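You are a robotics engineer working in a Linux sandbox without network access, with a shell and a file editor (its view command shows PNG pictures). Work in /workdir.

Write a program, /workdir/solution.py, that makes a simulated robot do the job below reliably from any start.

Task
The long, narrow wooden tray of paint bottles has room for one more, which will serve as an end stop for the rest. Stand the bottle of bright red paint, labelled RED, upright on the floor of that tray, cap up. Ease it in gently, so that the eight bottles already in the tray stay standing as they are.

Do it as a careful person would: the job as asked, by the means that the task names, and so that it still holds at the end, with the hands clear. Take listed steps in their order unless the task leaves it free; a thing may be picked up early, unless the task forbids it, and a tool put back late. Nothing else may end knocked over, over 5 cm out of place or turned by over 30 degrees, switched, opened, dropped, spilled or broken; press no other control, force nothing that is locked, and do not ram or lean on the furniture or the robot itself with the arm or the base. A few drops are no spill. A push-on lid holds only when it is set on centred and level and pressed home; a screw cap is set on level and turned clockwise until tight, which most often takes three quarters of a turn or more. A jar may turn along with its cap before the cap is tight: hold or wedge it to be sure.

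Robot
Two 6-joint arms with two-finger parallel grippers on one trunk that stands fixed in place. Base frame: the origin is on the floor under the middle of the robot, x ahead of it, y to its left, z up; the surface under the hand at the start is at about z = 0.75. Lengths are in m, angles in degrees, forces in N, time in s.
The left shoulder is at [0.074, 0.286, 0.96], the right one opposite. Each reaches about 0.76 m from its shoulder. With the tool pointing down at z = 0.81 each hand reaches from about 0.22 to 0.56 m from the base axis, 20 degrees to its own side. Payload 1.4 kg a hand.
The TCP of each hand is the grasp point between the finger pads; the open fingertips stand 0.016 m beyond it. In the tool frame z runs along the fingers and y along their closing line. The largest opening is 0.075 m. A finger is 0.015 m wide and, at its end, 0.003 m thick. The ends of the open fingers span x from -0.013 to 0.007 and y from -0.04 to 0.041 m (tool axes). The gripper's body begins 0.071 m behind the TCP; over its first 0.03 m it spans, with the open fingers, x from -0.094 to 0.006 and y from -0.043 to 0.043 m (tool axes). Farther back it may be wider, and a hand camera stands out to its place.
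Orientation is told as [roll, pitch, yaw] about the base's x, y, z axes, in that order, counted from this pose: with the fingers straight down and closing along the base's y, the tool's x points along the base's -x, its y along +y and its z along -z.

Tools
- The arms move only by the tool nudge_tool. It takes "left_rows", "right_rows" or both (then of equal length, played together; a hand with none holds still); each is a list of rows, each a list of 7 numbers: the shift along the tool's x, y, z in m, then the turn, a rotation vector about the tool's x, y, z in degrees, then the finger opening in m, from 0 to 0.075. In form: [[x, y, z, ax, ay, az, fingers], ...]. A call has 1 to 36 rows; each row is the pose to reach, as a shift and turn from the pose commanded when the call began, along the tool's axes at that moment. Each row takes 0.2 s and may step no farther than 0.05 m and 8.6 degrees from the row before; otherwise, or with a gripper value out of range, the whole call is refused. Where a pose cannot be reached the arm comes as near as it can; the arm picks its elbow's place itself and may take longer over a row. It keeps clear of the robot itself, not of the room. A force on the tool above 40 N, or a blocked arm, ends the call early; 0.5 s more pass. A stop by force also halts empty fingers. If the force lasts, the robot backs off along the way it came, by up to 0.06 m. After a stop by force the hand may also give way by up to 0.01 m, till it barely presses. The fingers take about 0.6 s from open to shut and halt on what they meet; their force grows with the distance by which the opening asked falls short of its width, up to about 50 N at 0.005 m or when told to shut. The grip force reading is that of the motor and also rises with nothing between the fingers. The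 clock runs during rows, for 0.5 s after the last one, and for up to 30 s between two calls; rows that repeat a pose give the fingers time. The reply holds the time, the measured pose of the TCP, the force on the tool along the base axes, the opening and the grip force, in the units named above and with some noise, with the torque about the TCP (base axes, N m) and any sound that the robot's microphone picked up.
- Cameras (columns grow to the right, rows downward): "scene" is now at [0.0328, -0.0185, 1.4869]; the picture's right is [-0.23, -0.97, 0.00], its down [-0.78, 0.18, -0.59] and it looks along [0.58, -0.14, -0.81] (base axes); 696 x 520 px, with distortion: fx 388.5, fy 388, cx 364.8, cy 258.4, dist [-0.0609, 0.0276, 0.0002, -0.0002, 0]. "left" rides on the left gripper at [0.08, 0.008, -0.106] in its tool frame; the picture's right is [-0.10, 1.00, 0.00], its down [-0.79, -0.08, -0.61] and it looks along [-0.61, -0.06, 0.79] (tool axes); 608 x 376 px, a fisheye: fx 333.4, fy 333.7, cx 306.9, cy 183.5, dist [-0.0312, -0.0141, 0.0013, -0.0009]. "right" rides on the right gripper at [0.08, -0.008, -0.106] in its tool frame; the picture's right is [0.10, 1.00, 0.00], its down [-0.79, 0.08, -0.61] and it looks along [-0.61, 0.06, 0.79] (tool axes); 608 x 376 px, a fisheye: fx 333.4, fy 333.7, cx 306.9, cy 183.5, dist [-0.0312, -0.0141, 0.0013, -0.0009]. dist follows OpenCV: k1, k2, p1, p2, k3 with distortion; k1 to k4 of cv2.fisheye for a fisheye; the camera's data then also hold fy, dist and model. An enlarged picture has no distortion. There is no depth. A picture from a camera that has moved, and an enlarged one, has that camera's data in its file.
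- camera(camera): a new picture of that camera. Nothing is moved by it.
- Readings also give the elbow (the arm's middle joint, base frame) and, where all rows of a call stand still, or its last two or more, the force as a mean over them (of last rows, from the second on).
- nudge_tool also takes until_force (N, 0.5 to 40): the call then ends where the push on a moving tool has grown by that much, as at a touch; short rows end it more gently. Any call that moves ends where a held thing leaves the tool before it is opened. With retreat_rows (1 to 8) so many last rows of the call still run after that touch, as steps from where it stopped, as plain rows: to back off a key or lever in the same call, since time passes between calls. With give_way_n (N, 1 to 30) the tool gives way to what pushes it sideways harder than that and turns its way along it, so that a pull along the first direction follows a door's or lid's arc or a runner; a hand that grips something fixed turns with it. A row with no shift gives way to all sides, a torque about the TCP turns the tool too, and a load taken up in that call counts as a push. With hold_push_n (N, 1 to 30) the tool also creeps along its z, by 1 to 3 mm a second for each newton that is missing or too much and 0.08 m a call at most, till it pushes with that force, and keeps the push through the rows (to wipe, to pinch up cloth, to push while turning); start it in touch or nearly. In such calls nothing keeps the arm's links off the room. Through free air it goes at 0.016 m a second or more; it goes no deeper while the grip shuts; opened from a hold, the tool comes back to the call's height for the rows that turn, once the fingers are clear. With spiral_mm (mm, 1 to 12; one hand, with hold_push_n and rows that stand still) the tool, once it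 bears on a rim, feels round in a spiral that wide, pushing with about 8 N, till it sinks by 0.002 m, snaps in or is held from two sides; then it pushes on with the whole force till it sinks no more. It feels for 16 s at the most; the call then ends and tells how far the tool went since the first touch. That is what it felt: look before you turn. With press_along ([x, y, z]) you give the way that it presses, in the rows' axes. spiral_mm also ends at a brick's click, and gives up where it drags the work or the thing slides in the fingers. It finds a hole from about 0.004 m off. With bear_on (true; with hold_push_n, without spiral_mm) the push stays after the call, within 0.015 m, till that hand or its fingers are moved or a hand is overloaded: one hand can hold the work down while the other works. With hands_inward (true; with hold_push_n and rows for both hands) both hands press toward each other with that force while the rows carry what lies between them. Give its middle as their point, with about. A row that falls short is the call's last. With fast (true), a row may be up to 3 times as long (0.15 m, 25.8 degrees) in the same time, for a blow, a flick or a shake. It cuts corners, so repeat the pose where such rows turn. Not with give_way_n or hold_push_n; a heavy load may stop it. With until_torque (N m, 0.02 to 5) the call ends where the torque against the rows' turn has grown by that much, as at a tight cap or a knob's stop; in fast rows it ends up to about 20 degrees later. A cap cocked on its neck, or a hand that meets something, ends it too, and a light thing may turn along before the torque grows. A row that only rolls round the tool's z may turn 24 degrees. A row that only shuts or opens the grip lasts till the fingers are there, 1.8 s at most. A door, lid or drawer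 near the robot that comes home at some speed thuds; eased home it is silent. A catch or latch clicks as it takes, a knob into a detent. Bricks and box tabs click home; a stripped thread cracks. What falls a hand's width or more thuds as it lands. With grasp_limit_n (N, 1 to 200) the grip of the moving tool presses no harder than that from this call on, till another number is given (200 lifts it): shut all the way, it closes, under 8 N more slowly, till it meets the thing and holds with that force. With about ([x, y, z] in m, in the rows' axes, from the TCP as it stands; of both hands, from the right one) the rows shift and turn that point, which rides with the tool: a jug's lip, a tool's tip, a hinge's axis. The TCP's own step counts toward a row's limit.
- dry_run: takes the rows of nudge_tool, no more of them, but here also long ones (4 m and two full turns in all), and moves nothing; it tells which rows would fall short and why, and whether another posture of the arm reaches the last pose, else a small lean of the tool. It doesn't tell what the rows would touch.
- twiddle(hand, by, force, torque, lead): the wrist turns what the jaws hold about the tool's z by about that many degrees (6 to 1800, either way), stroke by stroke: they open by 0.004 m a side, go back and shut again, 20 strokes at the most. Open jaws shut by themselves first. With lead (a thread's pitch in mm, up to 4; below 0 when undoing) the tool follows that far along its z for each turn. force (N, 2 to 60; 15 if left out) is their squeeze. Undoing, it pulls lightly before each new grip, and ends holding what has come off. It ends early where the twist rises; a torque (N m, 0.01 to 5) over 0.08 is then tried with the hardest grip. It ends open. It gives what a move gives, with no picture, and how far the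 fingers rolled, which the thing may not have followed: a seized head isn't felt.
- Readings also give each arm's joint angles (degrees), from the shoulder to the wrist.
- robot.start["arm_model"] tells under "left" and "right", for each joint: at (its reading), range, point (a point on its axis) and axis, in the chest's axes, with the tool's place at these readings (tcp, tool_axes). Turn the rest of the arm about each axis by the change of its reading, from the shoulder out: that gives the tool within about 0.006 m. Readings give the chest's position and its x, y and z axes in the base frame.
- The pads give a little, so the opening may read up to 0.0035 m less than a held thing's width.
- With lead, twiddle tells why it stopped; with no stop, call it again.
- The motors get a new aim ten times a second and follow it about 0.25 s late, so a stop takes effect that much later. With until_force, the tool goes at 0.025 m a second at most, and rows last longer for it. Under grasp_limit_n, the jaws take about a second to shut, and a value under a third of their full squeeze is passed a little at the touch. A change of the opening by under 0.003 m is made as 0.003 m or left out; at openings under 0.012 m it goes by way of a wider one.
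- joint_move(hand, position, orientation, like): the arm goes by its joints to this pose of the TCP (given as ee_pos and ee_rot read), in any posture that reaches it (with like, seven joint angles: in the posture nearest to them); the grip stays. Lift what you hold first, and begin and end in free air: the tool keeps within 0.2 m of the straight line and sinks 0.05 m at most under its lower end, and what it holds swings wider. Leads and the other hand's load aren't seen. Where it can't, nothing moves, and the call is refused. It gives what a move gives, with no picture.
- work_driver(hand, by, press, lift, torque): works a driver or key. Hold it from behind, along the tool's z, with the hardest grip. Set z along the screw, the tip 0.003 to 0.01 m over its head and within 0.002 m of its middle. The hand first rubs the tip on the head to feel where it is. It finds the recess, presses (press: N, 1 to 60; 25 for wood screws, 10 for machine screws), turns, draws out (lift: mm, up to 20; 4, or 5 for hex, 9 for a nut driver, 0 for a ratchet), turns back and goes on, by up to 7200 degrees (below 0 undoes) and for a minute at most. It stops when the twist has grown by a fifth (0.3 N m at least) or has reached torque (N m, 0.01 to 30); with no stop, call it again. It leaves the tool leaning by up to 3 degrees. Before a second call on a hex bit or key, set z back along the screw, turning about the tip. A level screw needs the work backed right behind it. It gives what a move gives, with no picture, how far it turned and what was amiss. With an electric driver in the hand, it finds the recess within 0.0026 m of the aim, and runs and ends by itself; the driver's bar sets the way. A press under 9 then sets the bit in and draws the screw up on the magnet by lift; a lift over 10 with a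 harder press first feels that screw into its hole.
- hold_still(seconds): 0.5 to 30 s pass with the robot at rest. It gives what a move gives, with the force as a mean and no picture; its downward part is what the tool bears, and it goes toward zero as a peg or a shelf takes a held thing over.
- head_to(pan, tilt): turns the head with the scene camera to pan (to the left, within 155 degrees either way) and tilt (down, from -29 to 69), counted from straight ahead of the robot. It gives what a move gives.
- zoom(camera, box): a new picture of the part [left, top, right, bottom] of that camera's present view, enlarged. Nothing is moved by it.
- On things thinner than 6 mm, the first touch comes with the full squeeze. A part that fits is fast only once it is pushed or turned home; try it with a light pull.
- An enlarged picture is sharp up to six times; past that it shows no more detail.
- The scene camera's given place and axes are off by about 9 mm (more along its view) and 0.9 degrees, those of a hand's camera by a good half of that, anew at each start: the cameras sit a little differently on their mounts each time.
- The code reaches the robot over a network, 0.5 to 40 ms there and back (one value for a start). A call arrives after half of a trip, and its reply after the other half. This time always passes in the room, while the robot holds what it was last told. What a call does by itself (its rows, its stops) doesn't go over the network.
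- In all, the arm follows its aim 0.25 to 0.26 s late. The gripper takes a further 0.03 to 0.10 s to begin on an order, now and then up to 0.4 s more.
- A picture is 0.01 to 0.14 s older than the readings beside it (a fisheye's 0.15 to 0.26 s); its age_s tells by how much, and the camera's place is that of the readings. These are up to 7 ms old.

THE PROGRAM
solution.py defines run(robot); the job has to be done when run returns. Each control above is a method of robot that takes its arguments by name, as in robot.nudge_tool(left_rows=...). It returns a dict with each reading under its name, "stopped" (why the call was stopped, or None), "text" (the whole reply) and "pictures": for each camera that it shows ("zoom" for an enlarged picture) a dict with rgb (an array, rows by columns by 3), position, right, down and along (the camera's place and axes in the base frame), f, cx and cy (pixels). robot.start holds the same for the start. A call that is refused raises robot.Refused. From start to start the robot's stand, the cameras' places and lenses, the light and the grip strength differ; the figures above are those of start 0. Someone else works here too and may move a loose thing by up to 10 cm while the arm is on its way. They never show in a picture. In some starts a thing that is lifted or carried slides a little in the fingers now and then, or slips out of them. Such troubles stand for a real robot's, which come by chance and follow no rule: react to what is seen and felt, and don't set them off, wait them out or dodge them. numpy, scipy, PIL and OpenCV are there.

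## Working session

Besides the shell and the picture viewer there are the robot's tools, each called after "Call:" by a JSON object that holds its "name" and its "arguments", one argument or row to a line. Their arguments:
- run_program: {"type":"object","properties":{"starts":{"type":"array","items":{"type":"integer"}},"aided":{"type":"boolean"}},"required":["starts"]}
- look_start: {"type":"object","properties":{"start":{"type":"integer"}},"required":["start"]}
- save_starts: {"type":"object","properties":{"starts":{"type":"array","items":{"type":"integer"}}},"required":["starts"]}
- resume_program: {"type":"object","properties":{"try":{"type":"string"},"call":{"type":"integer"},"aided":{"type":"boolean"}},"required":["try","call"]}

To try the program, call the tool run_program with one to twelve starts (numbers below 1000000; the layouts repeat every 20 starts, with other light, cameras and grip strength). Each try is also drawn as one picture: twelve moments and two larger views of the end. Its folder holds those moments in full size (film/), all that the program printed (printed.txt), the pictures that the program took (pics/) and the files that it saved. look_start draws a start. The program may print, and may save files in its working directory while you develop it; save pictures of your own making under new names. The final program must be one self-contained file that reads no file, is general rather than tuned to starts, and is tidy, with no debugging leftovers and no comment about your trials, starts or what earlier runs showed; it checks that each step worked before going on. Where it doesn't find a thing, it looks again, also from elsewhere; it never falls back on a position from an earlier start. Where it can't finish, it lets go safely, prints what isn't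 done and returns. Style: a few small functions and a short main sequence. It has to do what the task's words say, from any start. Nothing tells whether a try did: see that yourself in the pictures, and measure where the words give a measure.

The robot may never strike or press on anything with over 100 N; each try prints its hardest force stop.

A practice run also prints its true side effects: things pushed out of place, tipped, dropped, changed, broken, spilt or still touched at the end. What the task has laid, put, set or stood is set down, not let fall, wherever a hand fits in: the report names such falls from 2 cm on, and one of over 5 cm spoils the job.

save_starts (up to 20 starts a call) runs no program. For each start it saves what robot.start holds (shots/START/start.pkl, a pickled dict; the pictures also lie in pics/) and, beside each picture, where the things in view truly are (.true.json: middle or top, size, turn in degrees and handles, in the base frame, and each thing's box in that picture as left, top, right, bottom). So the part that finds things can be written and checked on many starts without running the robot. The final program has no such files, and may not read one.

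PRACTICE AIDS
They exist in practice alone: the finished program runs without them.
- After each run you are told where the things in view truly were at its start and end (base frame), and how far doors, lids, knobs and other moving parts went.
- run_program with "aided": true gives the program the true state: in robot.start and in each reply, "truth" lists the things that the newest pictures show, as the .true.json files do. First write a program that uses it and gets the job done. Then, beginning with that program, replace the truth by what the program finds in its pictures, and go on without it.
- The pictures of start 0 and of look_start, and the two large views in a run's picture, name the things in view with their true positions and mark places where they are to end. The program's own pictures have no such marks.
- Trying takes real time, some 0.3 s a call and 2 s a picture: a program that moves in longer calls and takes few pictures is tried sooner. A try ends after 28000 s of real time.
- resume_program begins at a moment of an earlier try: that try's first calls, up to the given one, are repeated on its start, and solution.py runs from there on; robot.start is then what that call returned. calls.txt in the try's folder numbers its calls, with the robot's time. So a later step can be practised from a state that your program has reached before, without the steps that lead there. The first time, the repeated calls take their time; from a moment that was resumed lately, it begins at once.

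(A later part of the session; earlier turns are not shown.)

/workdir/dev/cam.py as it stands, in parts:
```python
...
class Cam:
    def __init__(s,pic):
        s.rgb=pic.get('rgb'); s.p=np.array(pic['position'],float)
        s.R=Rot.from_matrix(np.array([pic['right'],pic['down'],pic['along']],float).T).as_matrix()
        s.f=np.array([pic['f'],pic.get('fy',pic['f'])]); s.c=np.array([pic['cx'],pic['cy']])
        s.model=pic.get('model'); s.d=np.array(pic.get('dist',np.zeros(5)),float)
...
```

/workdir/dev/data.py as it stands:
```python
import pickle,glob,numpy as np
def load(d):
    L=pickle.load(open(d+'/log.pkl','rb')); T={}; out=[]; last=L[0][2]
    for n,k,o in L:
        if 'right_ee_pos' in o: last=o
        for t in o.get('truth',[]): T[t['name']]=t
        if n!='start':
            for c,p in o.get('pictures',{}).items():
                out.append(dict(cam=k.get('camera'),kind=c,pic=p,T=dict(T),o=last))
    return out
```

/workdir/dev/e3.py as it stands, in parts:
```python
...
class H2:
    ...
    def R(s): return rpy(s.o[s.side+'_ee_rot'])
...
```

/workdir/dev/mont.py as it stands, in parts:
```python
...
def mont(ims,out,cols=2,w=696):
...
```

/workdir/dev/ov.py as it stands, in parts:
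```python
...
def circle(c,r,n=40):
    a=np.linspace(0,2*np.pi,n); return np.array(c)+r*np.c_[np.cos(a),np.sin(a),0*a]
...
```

View /tmp/a.png

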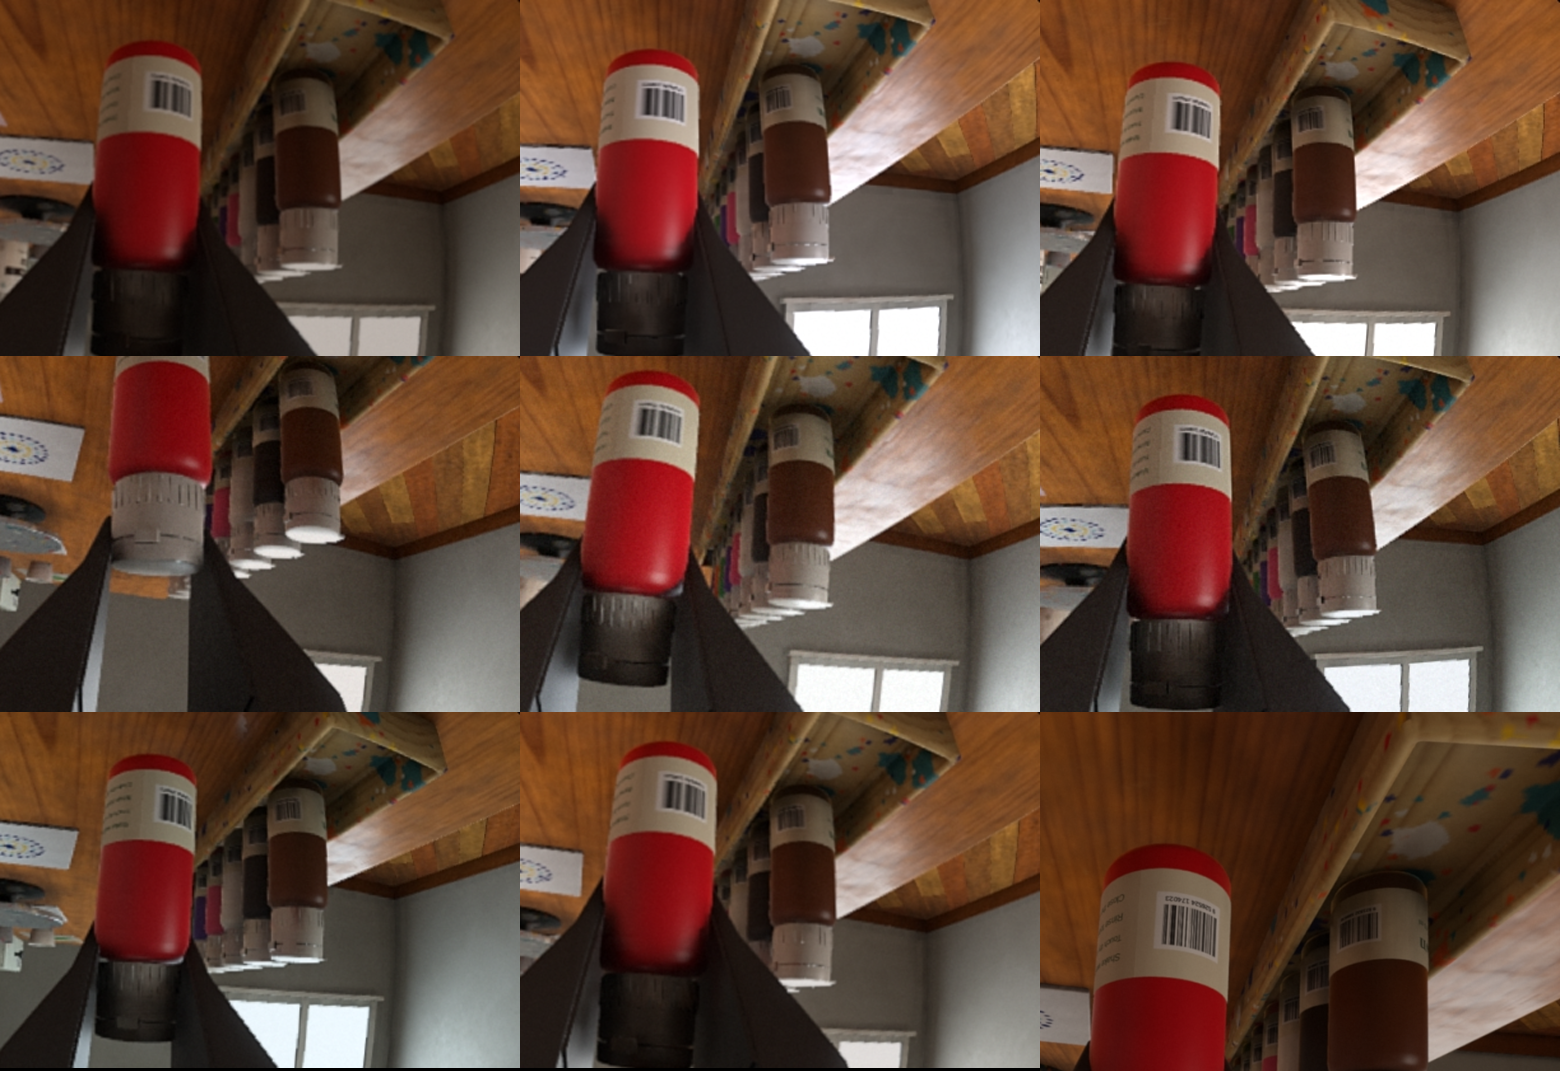

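```bash
cd /workdir; mkdir -p src; cat > src/a_base.py <<'E'
"""Stand the red paint bottle in the free end of the tray of paint bottles.

The head camera finds the bottle and the tray. The right hand's camera then measures both
against the fingers, by fitting their outlines to its pictures. The bottle is carried low
and in short steps, and the way it sits in the fingers is measured anew after every step.
"""
from collections import namedtuple

import cv2
import numpy as np
from scipy.spatial.transform import Rotation

UP = np.array([0.0, 0.0, 1.0])
TABLE = 0.75

# A paint bottle: radii, and heights over its foot.
BODY_R, CAP_R = 0.0165, 0.0143
LABEL_LOW, LABEL_HIGH, CAP_LOW, CAP_HIGH = 0.006, 0.036, 0.074, 0.099
# The tray: outer half sizes, wall, and heights over the table.
HALF_LENGTH, HALF_WIDTH, WALL, RIM, FLOOR = 0.205, 0.033, 0.007, 0.026, 0.004
ROW_COUNT = 8

ANY, RED, WHITE = 0, 1, 2  # what lies on the inner side of an outline


class Failed(Exception):
    """A step did not work out."""


# ---------------------------------------------------------------- geometry

class Pose(namedtuple("Pose", "p R")):
    """A frame: its origin, and its axes as columns."""

    def out(self, points):
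        return np.asarray(points) @ self.R.T + self.p

    def into(self, points):
        return (np.asarray(points) - self.p) @ self.R

    def __mul__(self, other):
        return Pose(self.out(other.p), self.R @ other.R)

    def inverse(self):
        return Pose(-self.p @ self.R, self.R.T)

    def shifted(self, shift):
        return Pose(self.p + shift, self.R)


def unit(v):
    return v / np.maximum(np.linalg.norm(v, axis=-1, keepdims=True), 1e-12)


def turn(vector):
    return Rotation.from_rotvec(vector).as_matrix()


def turn_vector(R):
    return Rotation.from_matrix(R).as_rotvec()


def yawed(degrees):
    return turn(UP * np.radians(degrees))


def turn_between(a, b):
    axis = np.cross(a, b)
    return turn(unit(axis) * np.arctan2(np.linalg.norm(axis), a @ b))


def heading_of(v):
    return np.degrees(np.arctan2(v[1], v[0]))


def tilt_of(pose):
    return np.degrees(np.arccos(np.clip(pose.R[2, 2], -1, 1)))


def grid(*axes):
    return np.stack(np.meshgrid(*axes, indexing="ij"), -1).reshape(-1, len(axes))


E
cat > src/b_view.py <<'E'
# ---------------------------------------------------------------- pictures

class View:
    """A picture with its camera's model and a few colour maps."""

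    def __init__(self, picture):
        axes = np.array([picture["right"], picture["down"], picture["along"]], float).T
        self.pose = Pose(np.array(picture["position"], float), Rotation.from_matrix(axes).as_matrix())
        self.f = np.array([picture["f"], picture.get("fy", picture["f"])])
        self.centre = np.array([picture["cx"], picture["cy"]])
        self.fisheye = picture.get("model") == "fisheye"
        self.k = np.array(picture.get("dist", np.zeros(4)), float)
        rgb = cv2.GaussianBlur(np.asarray(picture["rgb"], np.float32), (0, 0), 0.7)
        self.rgb = rgb * (100 / max(float(rgb.max(2).mean()), 20))
        self.size = np.array(rgb.shape[1::-1])
        r, g, b = np.moveaxis(self.rgb + 8, 2, 0)
        self.red = ((r > 2.9 * g) & (r > 2.4 * b) & (r > 45)).astype(np.float32)
        self.pale = (np.clip((b / r - 0.5) * 5, 0, 1) * np.clip((g / r - 0.7) * 10, 0, 1)
                     * np.clip((g - 45) / 25, 0, 1) * np.clip((r / b - 0.7) * 10, 0, 1))

    def _stretch(self, t):
        k = self.k
        return 1 + k[0] * t**2 + k[1] * t**4 + (k[2] * t**6 + k[3] * t**8 if self.fisheye else 0)

    def project(self, points):
        x = self.pose.into(points)
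        side = np.maximum(np.linalg.norm(x[..., :2], axis=-1, keepdims=True), 1e-9)
        t = np.minimum(np.arctan2(side, x[..., 2:]), 1.5)
        t = t if self.fisheye else np.tan(t)
        return x[..., :2] / side * t * self._stretch(t) * self.f + self.centre

    def ray(self, pixels):
        x = (np.asarray(pixels, float) - self.centre) / self.f
        t = side = np.maximum(np.linalg.norm(x, axis=-1, keepdims=True), 1e-9)
        for _ in range(8):
            t = side / self._stretch(t)
        t = t if self.fisheye else np.arctan(t)
        return np.concatenate([x / side * np.sin(t), np.cos(t)], -1) @ self.pose.R.T

    def at_height(self, pixels, z):
        ray = self.ray(pixels)
        return self.pose.p + ray * (z - self.pose.p[2]) / ray[..., 2:]

    def shows(self, pixels, margin=2):
        return ((pixels > margin) & (pixels < self.size - 1 - margin)).all(-1)

    @staticmethod
    def sample(image, pixels):
        pixels = np.asarray(pixels, np.float32)
        found = cv2.remap(image, pixels.reshape(-1, pixels.shape[-2], 2), None, cv2.INTER_LINEAR,
                          borderMode=cv2.BORDER_REPLICATE)
        return found.reshape(pixels.shape[:-1] + image.shape[2:])


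# ---------------------------------------------------------------- fitting outlines
# An outline is an array with one row per sample: point, tangent, outward direction, kind.

def edge(points, tangent, outward, kind):
    columns = [np.broadcast_to(v, points.shape) for v in (points, tangent, outward)]
    return np.column_stack(columns + [np.full(len(points), kind)])


def bottle_outline(eye, band=RED, cap=WHITE):
    """The lines of an upright bottle at the origin, as seen from the eye."""
    facing = np.arctan2(eye[1], eye[0])
    distance = max(np.hypot(eye[0], eye[1]), 1.1 * BODY_R)

    def radial(angles):
        return np.column_stack([np.cos(facing + angles), np.sin(facing + angles), 0 * angles])

    def arc(radius, height, outward, kind, span=1.05, count=10):
        out = radial(np.linspace(-span, span, count))
        return edge(out * radius + UP * height, np.cross(UP, out), outward, kind)

    def flanks(radius, low, high, kind, count):
        out = radial(np.repeat([-1, 1], count) * np.arccos(radius / distance))
        return edge(out * radius + np.outer(np.tile(np.linspace(low, high, count), 2), UP), UP, out, kind)

    lid = radial(np.linspace(-1.2, 1.2, 10) + (np.pi if eye[2] > CAP_HIGH else 0))
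    return np.vstack([
        arc(BODY_R, LABEL_LOW, UP, band), arc(BODY_R, LABEL_HIGH, -UP, band),
        arc(CAP_R, CAP_LOW, UP, band), arc(BODY_R - 0.001, 0.0005, -UP, band, 0.8, 6),
        flanks(BODY_R, LABEL_HIGH + 0.002, CAP_LOW - 0.009, band, 10),
        flanks(BODY_R, LABEL_LOW + 0.002, LABEL_HIGH - 0.002, ANY, 7),
        flanks(CAP_R, CAP_LOW + 0.003, CAP_HIGH - 0.008, ANY, 4),
        edge(lid * (CAP_R - 0.0005) + UP * CAP_HIGH, np.cross(UP, lid), UP, ANY)])


def contrast(view, pose, outline, reach):
    """Each sample's pixel and normal, and how strong an edge lies at each offset along it."""
    point, tangent, outward, kind = outline[:, :3], outline[:, 3:6], outline[:, 6:9], outline[:, 9:]
    pixel = view.project(pose.out(point))
    along = unit(view.project(pose.out(point + 1e-4 * tangent)) - pixel)
    normal = along[:, ::-1] * [1, -1]
    normal *= np.sign(((view.project(pose.out(point + 1e-4 * outward)) - pixel) * normal).sum(1))[:, None]
    line = pixel[:, None] + np.arange(-reach - 1, reach + 2)[:, None] * normal[:, None]
    colour = np.mean([view.sample(view.rgb, line + k * along[:, None]) for k in (-2, 0, 2)], 0)
    step = (colour[:, :-2] - colour[:, 2:]) / np.sqrt(colour[:, 1:-1].max(2, keepdims=True) / 100 + 0.1)
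    strength = np.where(kind == RED, step[..., 0] - step[..., 1],
                        np.where(kind == WHITE, step[..., 2], np.linalg.norm(step, axis=2) / 1.7))
    return pixel, normal, np.maximum(strength, 0) * view.shows(line[:, 1:-1])


def fit(view, guess, outline_from, spread, reaches, start=None):
    """Move a model from its guessed pose until its outline lies on the picture's edges.

    spread: the doubt in the guess, as three shifts and three turns. Gives the pose and
    the share of the outline that has found an edge.
    """
    pose, support = start or guess, 0.0
    for reach in reaches:
        outline = outline_from(pose)
        if len(outline):
            outline = outline[view.shows(view.project(pose.out(outline[:, :3])), 3)]
        if len(outline) < 20:
            return pose, 0.0
        pixel, normal, strength = contrast(view, pose, outline, reach)
        peaks = (strength[:, 1:-1] >= strength[:, :-2]) & (strength[:, 1:-1] > strength[:, 2:])
        before, peak, after = strength[:, :-2], strength[:, 1:-1], strength[:, 2:]
        offset = np.arange(1 - reach, reach) + (after - before) / np.maximum(4 * peak - 2 * before - 2 * after, 1e-6)
        weight = peaks * peak**2 / (peak**2 + 8**2)
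        points = pose.out(outline[:, :3])
        motions = [*np.eye(3), *np.cross(np.eye(3)[:, None], points - pose.p)]
        slope = np.column_stack([((view.project(points + 1e-5 * m) - pixel) * normal).sum(1) * 1e5 for m in motions])
        away = np.r_[pose.p - guess.p, turn_vector(pose.R @ guess.R.T)]
        step, prior = np.zeros(6), np.diag(1 / np.square(spread))
        for width in np.geomspace(reach / 2, max(reach / 6, 0.8), 8):
            match = weight * np.exp(-0.5 * ((offset - (slope @ step)[:, None]) / width) ** 2)
            total = match.sum(1)
            aim = (match * offset).sum(1) / np.maximum(total, 1e-9)
            trust = total / (total + 0.3) / (4 * width**2)
            step = np.linalg.solve(slope.T * trust @ slope + prior, slope.T @ (trust * aim) - prior @ away)
        pose, support = Pose(pose.p + step[:3], turn(step[3:]) @ pose.R), match.max(1).mean()
    return pose, support


E
cat > src/c_bottle.py <<'E'
# ---------------------------------------------------------------- finding the red bottle

def bottle_colours(view, pose):
    """How well the picture shows a red body with a pale label and a pale cap at this pose."""
    eye = pose.into(view.pose.p)
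    front, side = unit(eye * [1, 1, 0]), unit(np.cross(UP, eye))

    def share(image, radius, low, high, angles=(-0.8, -0.4, 0, 0.4, 0.8)):
        a, h = grid(angles, np.linspace(low, high, 5)).T[..., None]
        pixels = view.project(pose.out(radius * (np.cos(a) * front + np.sin(a) * side) + h * UP))
        seen = view.shows(pixels)
        return view.sample(image, pixels)[seen].mean() if seen.sum() > 4 else 0.5

    body = share(view.red, BODY_R, LABEL_HIGH + 0.004, CAP_LOW - 0.012)
    spill = share(view.red, BODY_R + 0.006, LABEL_HIGH, CAP_LOW, (-1.57, 1.57))
    label = share(view.pale, BODY_R, LABEL_LOW + 0.003, LABEL_HIGH - 0.003)
    cap = share(view.pale, CAP_R, CAP_LOW + 0.005, CAP_HIGH - 0.003)
    return body * (1 - spill) * (0.6 * min(1.5 * label, 1) + 0.4 * cap)


def red_patches(view):
    """The pixels of each sizeable patch of bright red, largest first."""
    mask = cv2.morphologyEx(view.red.astype(np.uint8), cv2.MORPH_OPEN, np.ones((3, 3), np.uint8))
    count, labels, stats, _ = cv2.connectedComponentsWithStats(mask)
    order = 1 + np.argsort(-stats[1:count, cv2.CC_STAT_AREA])[:25]
    return [np.argwhere(labels == i)[:, ::-1] for i in order if stats[i, cv2.CC_STAT_AREA] > 15]


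def bottle_guesses(view, axes, plausible):
    """Poses of a bottle, with its axis along one of the axes, that would explain a red patch."""
    guesses = []
    for patch in red_patches(view):
        rays = view.ray(patch)
        ray = unit(rays.mean(0))
        for axis in axes:
            across = rays @ unit(np.cross(ray, axis))
            distance = 2 * BODY_R * 0.86 / max(np.ptp(np.percentile(across, [5, 95])), 1e-4)
            middle = view.pose.p + ray * plausible(view.pose.p, ray, distance, axis)
            shift = BODY_R * 0.75 * (axis @ ray) / max(np.linalg.norm(np.cross(axis, ray)), 0.3)
            pose = Pose(middle - axis * ((LABEL_HIGH + CAP_LOW) / 2 + shift), turn_between(UP, axis))
            if np.isfinite(pose.p).all():
                guesses.append((bottle_colours(view, pose), pose))
    return sorted(guesses, key=lambda guess: -guess[0])


def fit_bottle(view, guess, spread):
    """The bottle's pose near a guess, and how well it fits (0 to 1)."""
    reach = int(np.clip(0.005 * view.f[0] / np.linalg.norm(guess.p - view.pose.p), 4, 12))
    pose, support = fit(view, guess, lambda at: bottle_outline(at.into(view.pose.p)), spread,
                        (reach, reach, reach // 2 + 2, 4, 4))
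    return pose, support * bottle_colours(view, pose)


E
cat > dev/vt.py <<'E'
import sys,glob,time
sys.path.insert(0,'/workdir/dev')
for f in sorted(glob.glob('/workdir/src/[a-y]*.py')): exec(open(f).read())
from data import load; from mont import mont
np.set_printoptions(precision=1,suppress=True,linewidth=170)
def dots(pic,view,items,s=2,crop=None):
    im=cv2.resize(np.ascontiguousarray(pic['rgb'][...,::-1]),None,fx=s,fy=s,interpolation=cv2.INTER_CUBIC)
    im=(255*(im/255.)**.8).astype(np.uint8)
    for pose,ol,col in items:
        for u in view.project(pose.out(ol[:,:3])):
            if abs(u).max()<5000: cv2.circle(im,tuple(np.round(((u+.5)*s-.5)*4).astype(int)),5,col,-1,cv2.LINE_AA,2)
    if crop is not None:
        c=(np.array(crop[:2])*s).astype(int); h=int(crop[2]*s); im=np.pad(im,((h,h),(h,h),(0,0)))[c[1]:c[1]+2*h,c[0]:c[0]+2*h]
    return im
def toolpose(o): return Pose(np.array(o['right_ee_pos']),Rotation.from_euler('xyz',o['right_ee_rot'],degrees=True).as_matrix()@np.diag([-1.,1,-1]))
E
cat > dev/t1.py <<'E'
exec(open('dev/vt.py').read())
ims=[]
for s in (1,3,5,8):
    D=load(f'runs/005_start{s}')
    for i in (1,5,6,17):
        d=D[i]; v=View(d['pic']); t=time.time()
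        G=bottle_guesses(v,[UP],lambda o,r,dist,a:dist)
        p,q=fit_bottle(v,G[0][1],[.02,.02,.02,.08,.08,.08])
        tr=np.array(d['T']['red paint bottle']['centre'])
        print(s,i,len(G),[round(float(g[0]),2) for g in G[:3]],'guess',(G[0][1].p-p.p)*1000,'err',(p.out([0,0,.043])-tr)*1000,'axis',np.degrees(p.R[:2,2]),round(q,2),round(time.time()-t,2))
        c=v.project(p.out([0,0,.05]))
        ims.append(dots(d['pic'],v,[(p,bottle_outline(p.into(v.pose.p)),(0,255,0))],3,(*c,np.linalg.norm(v.project(p.p)-c)*1.3+15)))
mont(ims,'/tmp/a.png',4,380)
E
python3 dev/t1.py
```

```text
1 1 9 [1.0, 0.34, 0.23] guess [ 0.6 -1.2 -2.5] err [-8.6  1.7 14. ] axis [-1.  -0.2] 0.55 0.02
1 5 4 [1.0, 0.18, 0.1] guess [ 5.1 -0.1 -3. ] err [ 0.2  4.8 -7.9] axis [-1.1  0.2] 0.48 0.01
1 6 3 [0.97, 0.16, 0.11] guess [ 1.2 -0.3 -1.2] err [-0.2  1.8 -4.4] axis [-0.8 -0.6] 0.39 0.01
1 17 5 [0.6, 0.12, 0.0] guess [ 1.9  1.6 -3.2] err [-1.7 -2.6 -1.9] axis [-0.3 -1.4] 0.24 0.01
3 1 9 [1.0, 0.33, 0.19] guess [  8.1  -7.1 -14.8] err [ 8.6 -7.8 -3.7] axis [-0.7  0.5] 0.55 0.02
3 5 2 [1.0, 0.17] guess [ 7.7  1.  -4.1] err [ 6.4 -4.5 -8.9] axis [-0.6  3. ] 0.57 0.01
3 6 2 [0.97, 0.08] guess [ 2.1  2.  -1.9] err [ 5.6 -6.3 -4.6] axis [-1.   2.8] 0.45 0.01
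3 17 2 [0.61, 0.03] guess [ 3.9  4.1 -4.5] err [ 8.3  0.2 -2.5] axis [-2.9 -1.6] 0.22 0.01
5 1 8 [1.0, 0.4, 0.13] guess [ 4.5 -2.6 -8.3] err [ -5.2 -10.3  -0.9] axis [-0.4  0.4] 0.56 0.02
5 5 2 [1.0, 0.32] guess [ 9.8 -0.8 -4.6] err [ -8.3   2.5 -22.6] axis [ 0.8 -3. ] 0.5 0.01
5 6 2 [0.98, 0.17] guess [ 8.6 -0.8 -4.2] err [ -6.7   3.3 -16.9] axis [-0.8 -3.6] 0.41 0.01
5 17 1 [0.57] guess [2.3 4.7 0.4] err [-11.1  -9.5 -13.5] axis [1.4 3. ] 0.59 0.01
8 1 5 [1.0, 0.38, 0.21] guess [  6.6  -3.9 -11.7] err [-1.5 -9.  -4. ] axis [-0.5  0.5] 0.61 0.01
8 5 2 [1.0, 0.34] guess [18.6  2.3 -8.6] err [  9.1  -0.4 -15. ] axis [-1.6 -1.1] 0.56 0.01
8 6 2 [0.99, 0.22] guess [14.4  2.2 -3. ] err [ 10.6   2.2 -12.9] axis [ 3.1 -0.1] 0.47 0.01
8 17 2 [0.68, 0.03] guess [ 3.9  4.3 -2.1] err [14.5 -0.1 -7.6] axis [0.4 0.6] 0.33 0.01
```

View /tmp/a.png

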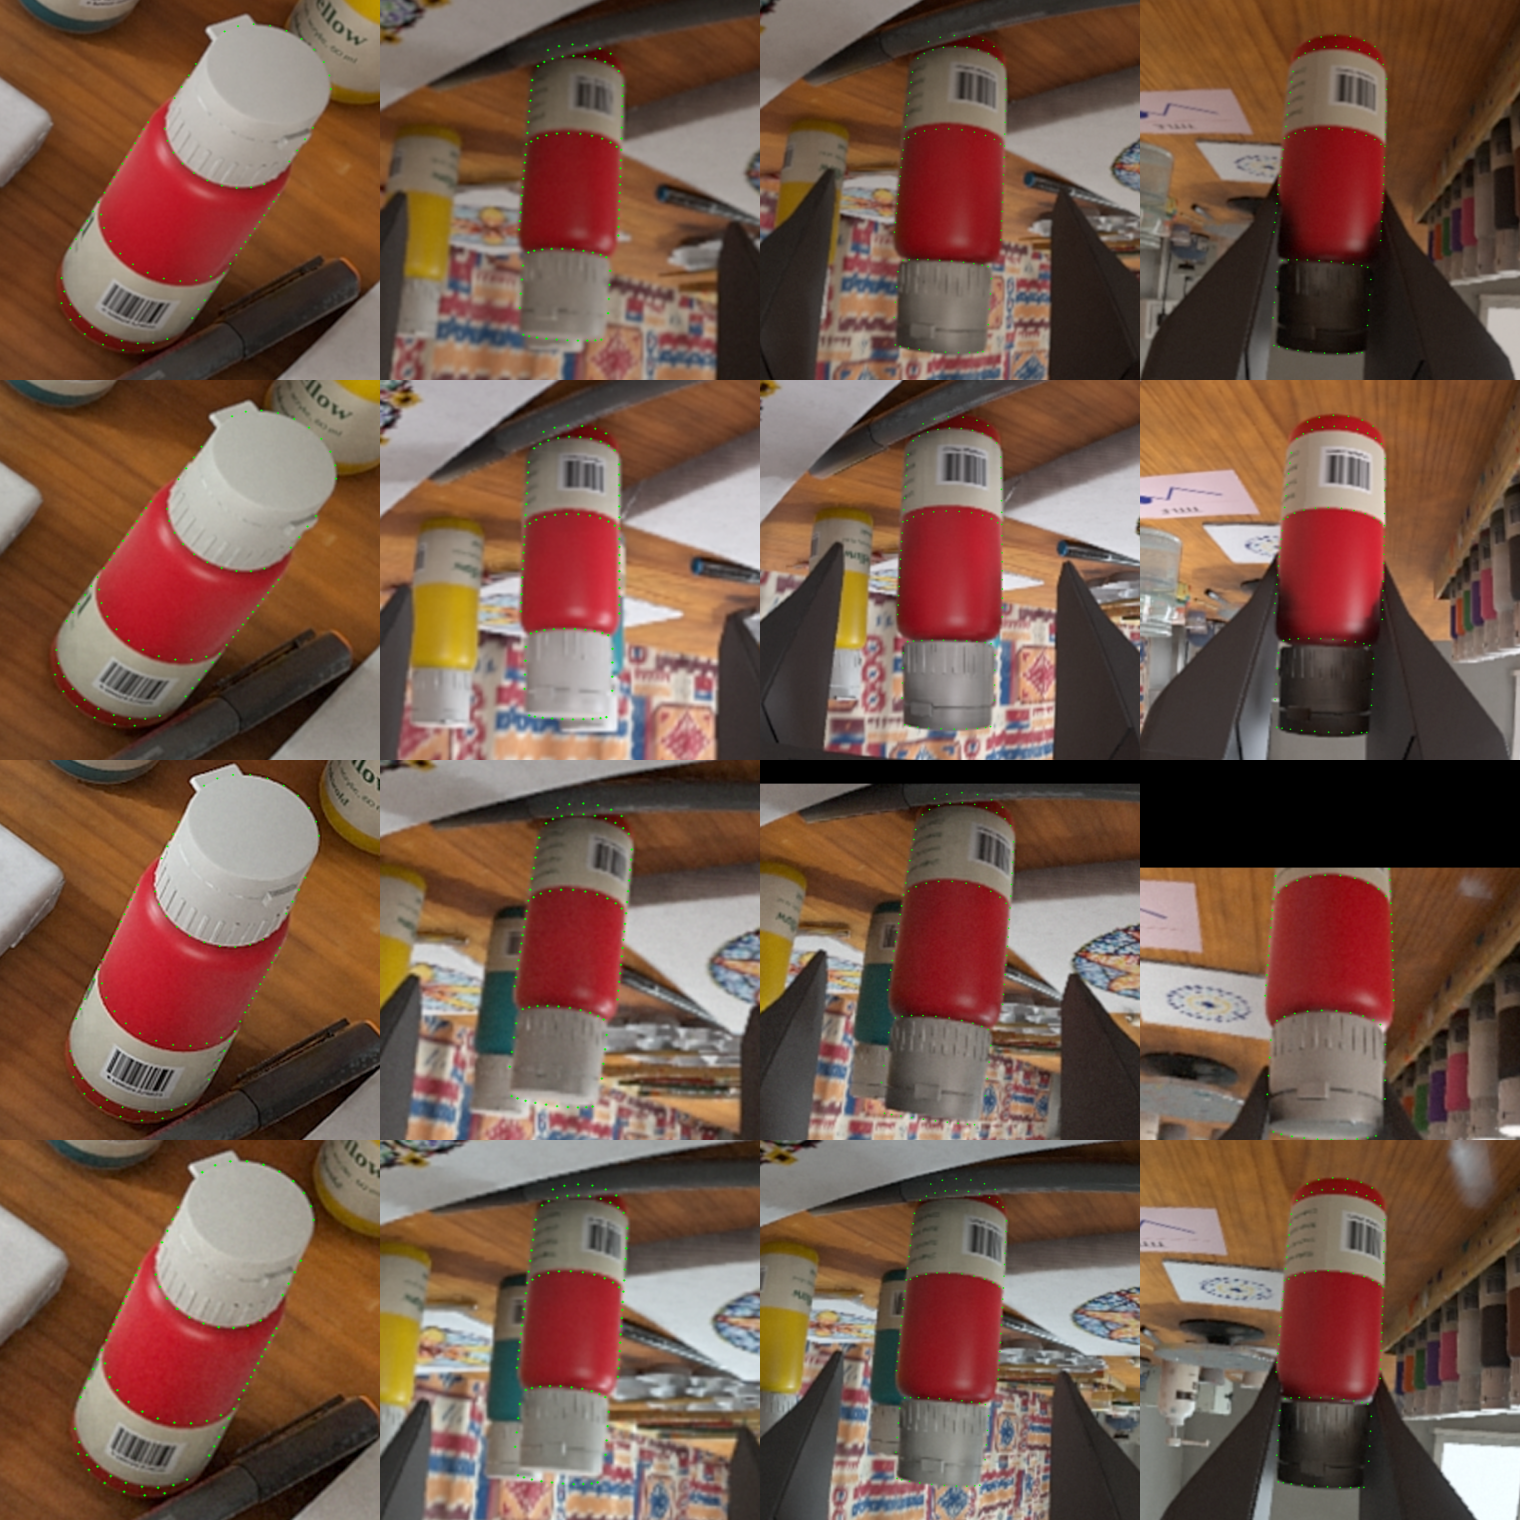

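```bash
cd /workdir; cat > dev/t2.py <<'E'
exec(open('dev/vt.py').read())
from collections import defaultdict
np.set_printoptions(precision=2)
views=[]
for s in (1,3,4,5,6,7,8,9):
    D=load(f'runs/005_start{s}')
    for i,k in ((1,'scene'),(-1,'scene'),(4,'far'),(5,'far'),(6,'near'),(8,'held'),(12,'held'),(17,'held')):
        v=View(D[i]['pic']); G=bottle_guesses(v,[UP],lambda o,r,dist,a:dist); views.append((k,v,G[0][1],np.array(D[i]['T']['red paint bottle']['centre'])))
names=['lablow']*10+['labhigh']*10+['caplow']*10+['foot']*6+['band']*20+['label']*14+['cap']*8+['lid']*10
names=np.array(names)
for it in range(6):
    res=defaultdict(list); Q=[];E=defaultdict(list)
    for k,v,g,tr in views:
        p,q=fit_bottle(v,g,[.02,.02,.02,.08,.08,.08]); Q.append(q); E[k].append((p.out([0,0,.043])-tr)@unit(tr-v.pose.p)*1000)
        ol=bottle_outline(p.into(v.pose.p)); px,n,st=contrast(v,p,ol,5)
        j=st[:,1:-1].argmax(1)+1; I=np.arange(len(j)); b,c,a=st[I,j-1],st[I,j],st[I,j+1]
        off=j-5+(a-b)/np.maximum(4*c-2*a-2*b,1e-6)
        sc=((v.project(p.out(ol[:,:3]+1e-3*ol[:,6:9]))-px)*n).sum(1)
        for nm in set(names):
            m=(names==nm)&(c>6)
            res[nm,k]+=list(off[m]/sc[m])
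    md=lambda nm:np.mean([np.median(res[nm,k]) for k in ('scene','near','held')])/1000
    if it in(0,5):
        for nm in dict.fromkeys(names): print(nm,[round(float(np.median(res[nm,k])),2) for k in ('scene','far','near','held')])
        print({k:np.round([np.mean(e),np.std(e)],1) for k,e in E.items()})
    print(np.array([LABEL_LOW,LABEL_HIGH,CAP_LOW,CAP_HIGH,CAP_R])*1000,np.mean(Q))
    LABEL_LOW+=md('lablow')+md('foot');LABEL_HIGH+=-md('labhigh')+md('foot');CAP_LOW+=md('caplow')+md('foot');CAP_HIGH+=md('lid')+md('foot');CAP_R+=md('cap')
E
python3 dev/t2.py
```

```text
lablow [1.06, 0.68, 0.16, 1.38]
labhigh [1.91, 1.67, 1.89, 0.53]
caplow [0.64, 0.14, -0.18, 0.17]
foot [0.61, -0.8, -0.91, 0.05]
band [0.07, -0.26, -0.23, -0.05]
label [0.28, 0.47, 0.36, 0.51]
cap [0.07, 0.09, -0.21, -0.37]
lid [-0.28, 0.11, 0.13, 0.05]
{'scene': array([-3.3, 13.3]), 'far': array([7.7, 4.6]), 'near': array([4.5, 4.7]), 'held': array([3.7, 5.9])}
[ 6.  36.  74.  99.  14.3] 0.44424838406658834
[ 6.78 34.47 74.13 98.88 14.13] 0.5643939285091677
[ 7.09 34.53 74.13 98.97 14.11] 0.5752698767353418
[ 7.23 34.54 74.07 98.98 14.1 ] 0.5773862091919192
[ 7.23 34.47 73.94 98.89 14.1 ] 0.5799185681993602
lablow [0.17, -0.07, 0.04, 0.03]
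labhigh [0.07, -0.01, -0.07, -0.08]
caplow [0.33, -0.02, -0.24, -0.14]
foot [0.26, -1.3, -0.45, -0.11]
band [0.0, -0.3, -0.22, 0.02]
label [0.26, 0.46, 0.46, 0.47]
cap [0.19, 0.29, 0.0, -0.19]
lid [-0.2, 0.13, 0.14, 0.05]
{'scene': array([-7.1, 12.7]), 'far': array([7.2, 5.2]), 'near': array([4.2, 5.3]), 'held': array([4. , 6.2])}
[ 7.23 34.41 73.84 98.8  14.1 ] 0.5818294205645634
```

```bash
cd /workdir; sed -i 's/^BODY_R, CAP_R = .*/BODY_R, LABEL_R, CAP_R = 0.0164, 0.0168, 0.0141/; s/^LABEL_LOW, LABEL_HIGH, CAP_LOW, CAP_HIGH = .*/LABEL_LOW, LABEL_HIGH, CAP_LOW, CAP_HIGH = 0.007, 0.0342, 0.0735, 0.0985/' src/a_base.py
sed -i 's/flanks(BODY_R, LABEL_LOW/flanks(LABEL_R, LABEL_LOW/; s/arc(BODY_R, LABEL_/arc(LABEL_R, LABEL_/g' src/b_view.py
cat > dev/t3.py <<'E'
exec(open('dev/vt.py').read())
import pickle
np.set_printoptions(precision=2)
tips=[];ims=[]
for s in range(20):
    o=pickle.load(open(f'shots/{s}/start.pkl','rb')); pic=o['pictures']['right']; v=View(pic); T=toolpose(o)
    v.pose=T.inverse()*v.pose
    g=cv2.GaussianBlur(v.rgb,(0,0),.5); dark=((g.max(2)<62)&(g[...,0]<g[...,2]*1.45+3)).astype(np.uint8)
    dark=cv2.morphologyEx(dark,cv2.MORPH_OPEN,np.ones((3,3)))
    n,lab=cv2.connectedComponents(dark); t=[]
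    for sg in (-1,1):
        c=v.project(np.array([0,sg*.039,.016])); seed=v.project(np.array([0,sg*.045,-.02])).astype(int)
        m=np.argwhere(lab==lab[seed[1],seed[0]])[:,::-1]; m=m[np.abs(m[:,0]-c[0])<30]; m=m[m[:,1]<=m[:,1].min()+1].mean(0); t+=list(m-c)
    print(s,np.array(t),v.pose.p*1000); tips.append(t)
    if s in(0,5,9,12):
        ims.append(dots(pic,v,[(Pose(np.zeros(3),np.eye(3)),grid([-.013,.007],[-.0375,.0375],[0,.016]),(0,255,0))],2)[160:,120:1100])
mont(ims,'/tmp/a.png',2,780); print(np.median(tips,0))
E
python3 dev/t3.py
```

```text
0 [4.7  2.06 4.91 1.9 ] [  79.56   -6.89 -106.77]
1 [-2.06 -9.02  9.86 -5.05] [  79.38   -8.88 -106.35]
2 [ -14.6   -27.22   -0.17 -166.32] [  80.42   -8.71 -106.16]
3 [-11.36  -7.71  -7.03  -8.94] [  79.     -8.77 -106.68]
4 [-7.59 -2.33 -6.08 -4.32] [  80.47   -7.35 -106.19]
5 [   6.88  -28.13    0.15 -166.39] [  80.86   -8.32 -106.31]
6 [-17.94 -11.2  -11.05 -13.53] [  79.26   -7.35 -106.81]
7 [ -2.56 -13.26   3.47 -12.7 ] [  80.08   -8.27 -106.57]
8 [   0.08 -150.15    2.64    9.86] [  79.67   -7.16 -106.27]
9 [  -8.58  -19.96    0.17 -161.47] [  78.44   -8.2  -106.62]
10 [-4.22 -0.71  5.33 -0.98] [  78.86   -7.75 -106.55]
11 [ -5.52 -15.99   2.73 -14.05] [  80.12   -8.34 -106.39]
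12 [ 4.31 -7.66 12.41 -6.53] [  80.35   -7.28 -106.64]
13 [ -6.63  -8.05  -2.4  -10.24] [  78.75   -8.74 -106.39]
14 [-2.55 -3.7  -9.98 -5.96] [  78.65   -7.29 -106.66]
15 [  -0.29   -3.52   -0.48 -165.71] [  80.78   -7.67 -106.8 ]
16 [  -7.75  -12.71   -5.98 -162.98] [  78.8    -7.03 -106.54]
17 [  -0.37 -148.91   14.83   -0.78] [  79.51   -6.78 -106.81]
18 [ -19.84   -0.99    0.03 -164.7 ] [  80.63   -7.53 -106.73]
19 [-4.52  3.33 -9.31  0.01] [  78.79   -6.88 -106.75]
[-4.37 -8.53  0.09 -9.59]
```

View /tmp/a.png

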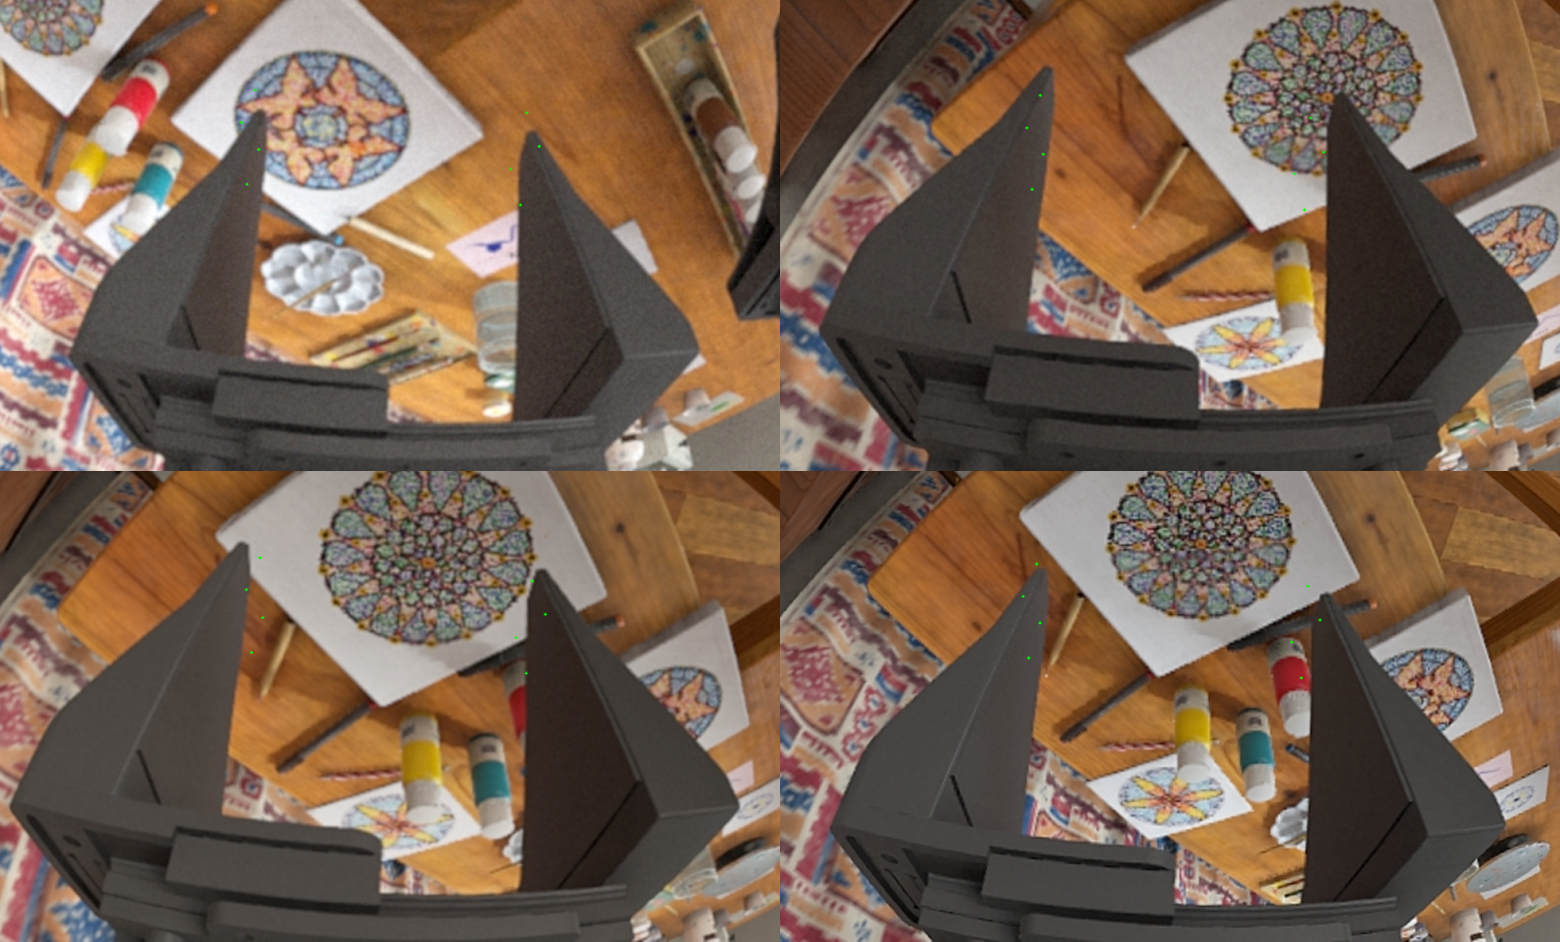

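```bash
cd /workdir; python3 - <<'E'
import re
s=open('src/a_base.py').read()
s=s.replace("ANY, RED, WHITE = 0, 1, 2 ","ANY, RED, DARK = 0, 1, 2 ")
open('src/a_base.py','w').write(s)
s=open('src/b_view.py').read()
s=s.replace("np.where(kind == WHITE, step[..., 2],","np.where(kind == DARK, -step[..., 0],").replace("def bottle_outline(eye, band=RED, cap=WHITE):","def bottle_outline(eye, band=RED):")
s=s.replace('''def bottle_outline(''','''def straight(a, b, outward, kind, count):
    a, b = np.array(a, float), np.array(b, float)
    return edge(np.linspace(a, b, 2 * count + 1)[1::2], unit(b - a), np.array(outward, float), kind)


def bottle_outline(''')
s+='''def search(view, guess, outline_from, spread, tries):
    """Fit from many starting poses about the guess and keep the best."""
    chance = np.random.default_rng(0)
    best = fit(view, guess, outline_from, spread, (12, 8, 4))
    for k in range(tries):
        about, scale = (guess, 1.0) if k < 0.7 * tries else (best[0], 0.5)
        step = chance.normal(size=6) * spread * scale
        start = Pose(about.p + step[:3], turn(0.6 * step[3:]) @ about.R)
        best = max(best, fit(view, guess, outline_from, spread, (14, 8, 4), start), key=lambda found: found[1])
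    return fit(view, guess, outline_from, spread, (5, 4, 4), best[0])


'''
open('src/b_view.py','w').write(s)
E
cat > dev/t4.py <<'E'
exec(open('dev/vt.py').read())
import pickle
from scipy.optimize import least_squares
np.set_printoptions(precision=2)
V=[]
for s in range(20):
    o=pickle.load(open(f'shots/{s}/start.pkl','rb')); pic=o['pictures']['right']; v=View(pic); v.pose=toolpose(o).inverse()*v.pose; V.append((v,.0375,pic))
for s in (1,3,4,5,6,7,8,9):
    d=load(f'runs/005_start{s}')[4]; v=View(d['pic']); v.pose=toolpose(d['o']).inverse()*v.pose; V.append((v,.0375,d['pic']))
v=V[0][0]
def tri(l,r):
    f=lambda x:np.r_[v.project(x*[1,-1,1])+[4.7,2]-l,v.project(x)+[4.7,2]-r]
    r=least_squares(f,[0,.04,0.]); return r.x-[0,.0375,0]
P=np.array([tri([223,150.4],[395,162.3]),tri([201.3,186.8],[412,203]),tri([122.8,254.6],[487,281])])
def onplane(u):
    r=v.ray(np.array(u)-[4.7,2]); return v.pose.p+r*(.0375-v.pose.p[1])/r[1]-[0,.0375,0]
P=np.vstack([P,onplane([387.3,180.5]),onplane([384.5,320])]); print(P*1000)
def finger_outline(P,half=.0375):
    Q=P+[0,half,0]
    ol=np.vstack([straight(Q[0],Q[1],[0,1,0],DARK,8),straight(Q[1],Q[2],[0,1,0],DARK,14),straight(Q[3],Q[4],[0,-1,0],DARK,14)])
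    return np.vstack([ol,ol*[1,-1,1,1,-1,1,1,-1,1,1]])
I=Pose(np.zeros(3),np.eye(3)); sp=np.array([.004,.004,.004,.006,.006,.006])
for it in range(5):
    F=[search(v,I,lambda p:finger_outline(P),sp,10) for v,h,_ in V]
    off=np.array([f[0].p for f in F]); print(it,np.mean([f[1] for f in F]),min(f[1] for f in F),off.mean(0)*1000,off.std(0)*1000)
    P=P+off.mean(0)*[1,0,1]; F=[(f[0].shifted(-off.mean(0)*[1,0,1]),f[1]) for f in F]
    M=[]
    for (v,h,_),(p,q) in zip(V,F):
        px,n,st=contrast(v,p,finger_outline(P),5); j=st[:,1:-1].argmax(1)+1; K=np.arange(len(j)); b,c,a=st[K,j-1],st[K,j],st[K,j+1]
        M.append((v,p,px+n*np.clip(j-5+(a-b)/np.maximum(4*c-2*a-2*b,1e-6),-5,5)[:,None],n,c>8))
    def res(x):
        X=x.reshape(5,3)/1000; ol=finger_outline(X)
        return np.concatenate([(((v.project(p.out(ol[:,:3]))-t)*n).sum(1))[m] for v,p,t,n,m in M]+[(X-P).ravel()*1000*2,X[3:,1]*1e5])
    r=least_squares(res,P.ravel()*1000,loss='soft_l1'); P=r.x.reshape(5,3)/1000; print('rms',np.median(abs(r.fun)))
print(repr((P).round(4).tolist())); print(off*1000)
mont([dots(V[i][2],V[i][0],[(F[i][0],finger_outline(P),(0,255,0))],2)[200:,160:1100] for i in (2,17,21,23)],'/tmp/a.png',2,780)
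E
python3 dev/t4.py | head -34
```

```text
[[  3.49   0.02  12.43]
 [ -3.11   5.5   -6.02]
 [  8.57  16.58 -54.57]
 [ -8.54   0.    15.85]
 [-45.38   0.   -36.6 ]]
0 0.40104511526954933 0.15317921440772364 [ 3.55 -0.55  2.37] [5.11 3.56 3.58]
rms 0.48828902484102654
1 0.7239594523838144 0.389199571549161 [ 2.42 -0.87  0.18] [5.62 3.5  3.54]
rms 0.2572776873119334
2 0.8308022891544662 0.7632351071361599 [ 0.15 -0.98 -0.47] [5.85 3.57 3.34]
rms 0.19425876313615154
3 0.8395940273611489 0.7723336554761858 [ 0.   -0.97 -0.09] [5.84 3.57 3.34]
rms 0.19095755715130236
4 0.8413796326229035 0.7757999502247761 [ 0.01 -0.97 -0.07] [5.84 3.57 3.35]
rms 0.1876346526889195
[[0.0077, 0.0015, 0.0147], [0.0088, 0.006, -0.0151], [0.0096, 0.0205, -0.0523], [-0.0028, -0.0, 0.018], [-0.0399, -0.0, -0.0343]]
[[ -6.37   2.43   2.65]
 [  2.37   0.54  -3.71]
 [  9.85  -4.57  -2.38]
 [ -1.4   -4.83   1.36]
 [ -4.65  -3.27   2.  ]
 [ 10.35   4.2   -0.92]
 [  1.62  -7.06   0.26]
 [  1.28  -0.61   1.67]
 [-10.86   2.5    2.68]
 [  7.14  -1.85  -3.11]
 [ -1.39  -0.2   -3.76]
 [  2.99  -1.86   0.33]
 [  0.63   3.05  -1.17]
 [ -0.64  -2.55   2.58]
 [ -6.83  -2.36   7.96]
 [  2.41   2.5   -7.39]
 [  4.4   -0.93  -5.04]
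 [ -5.35   7.33   4.51]
```

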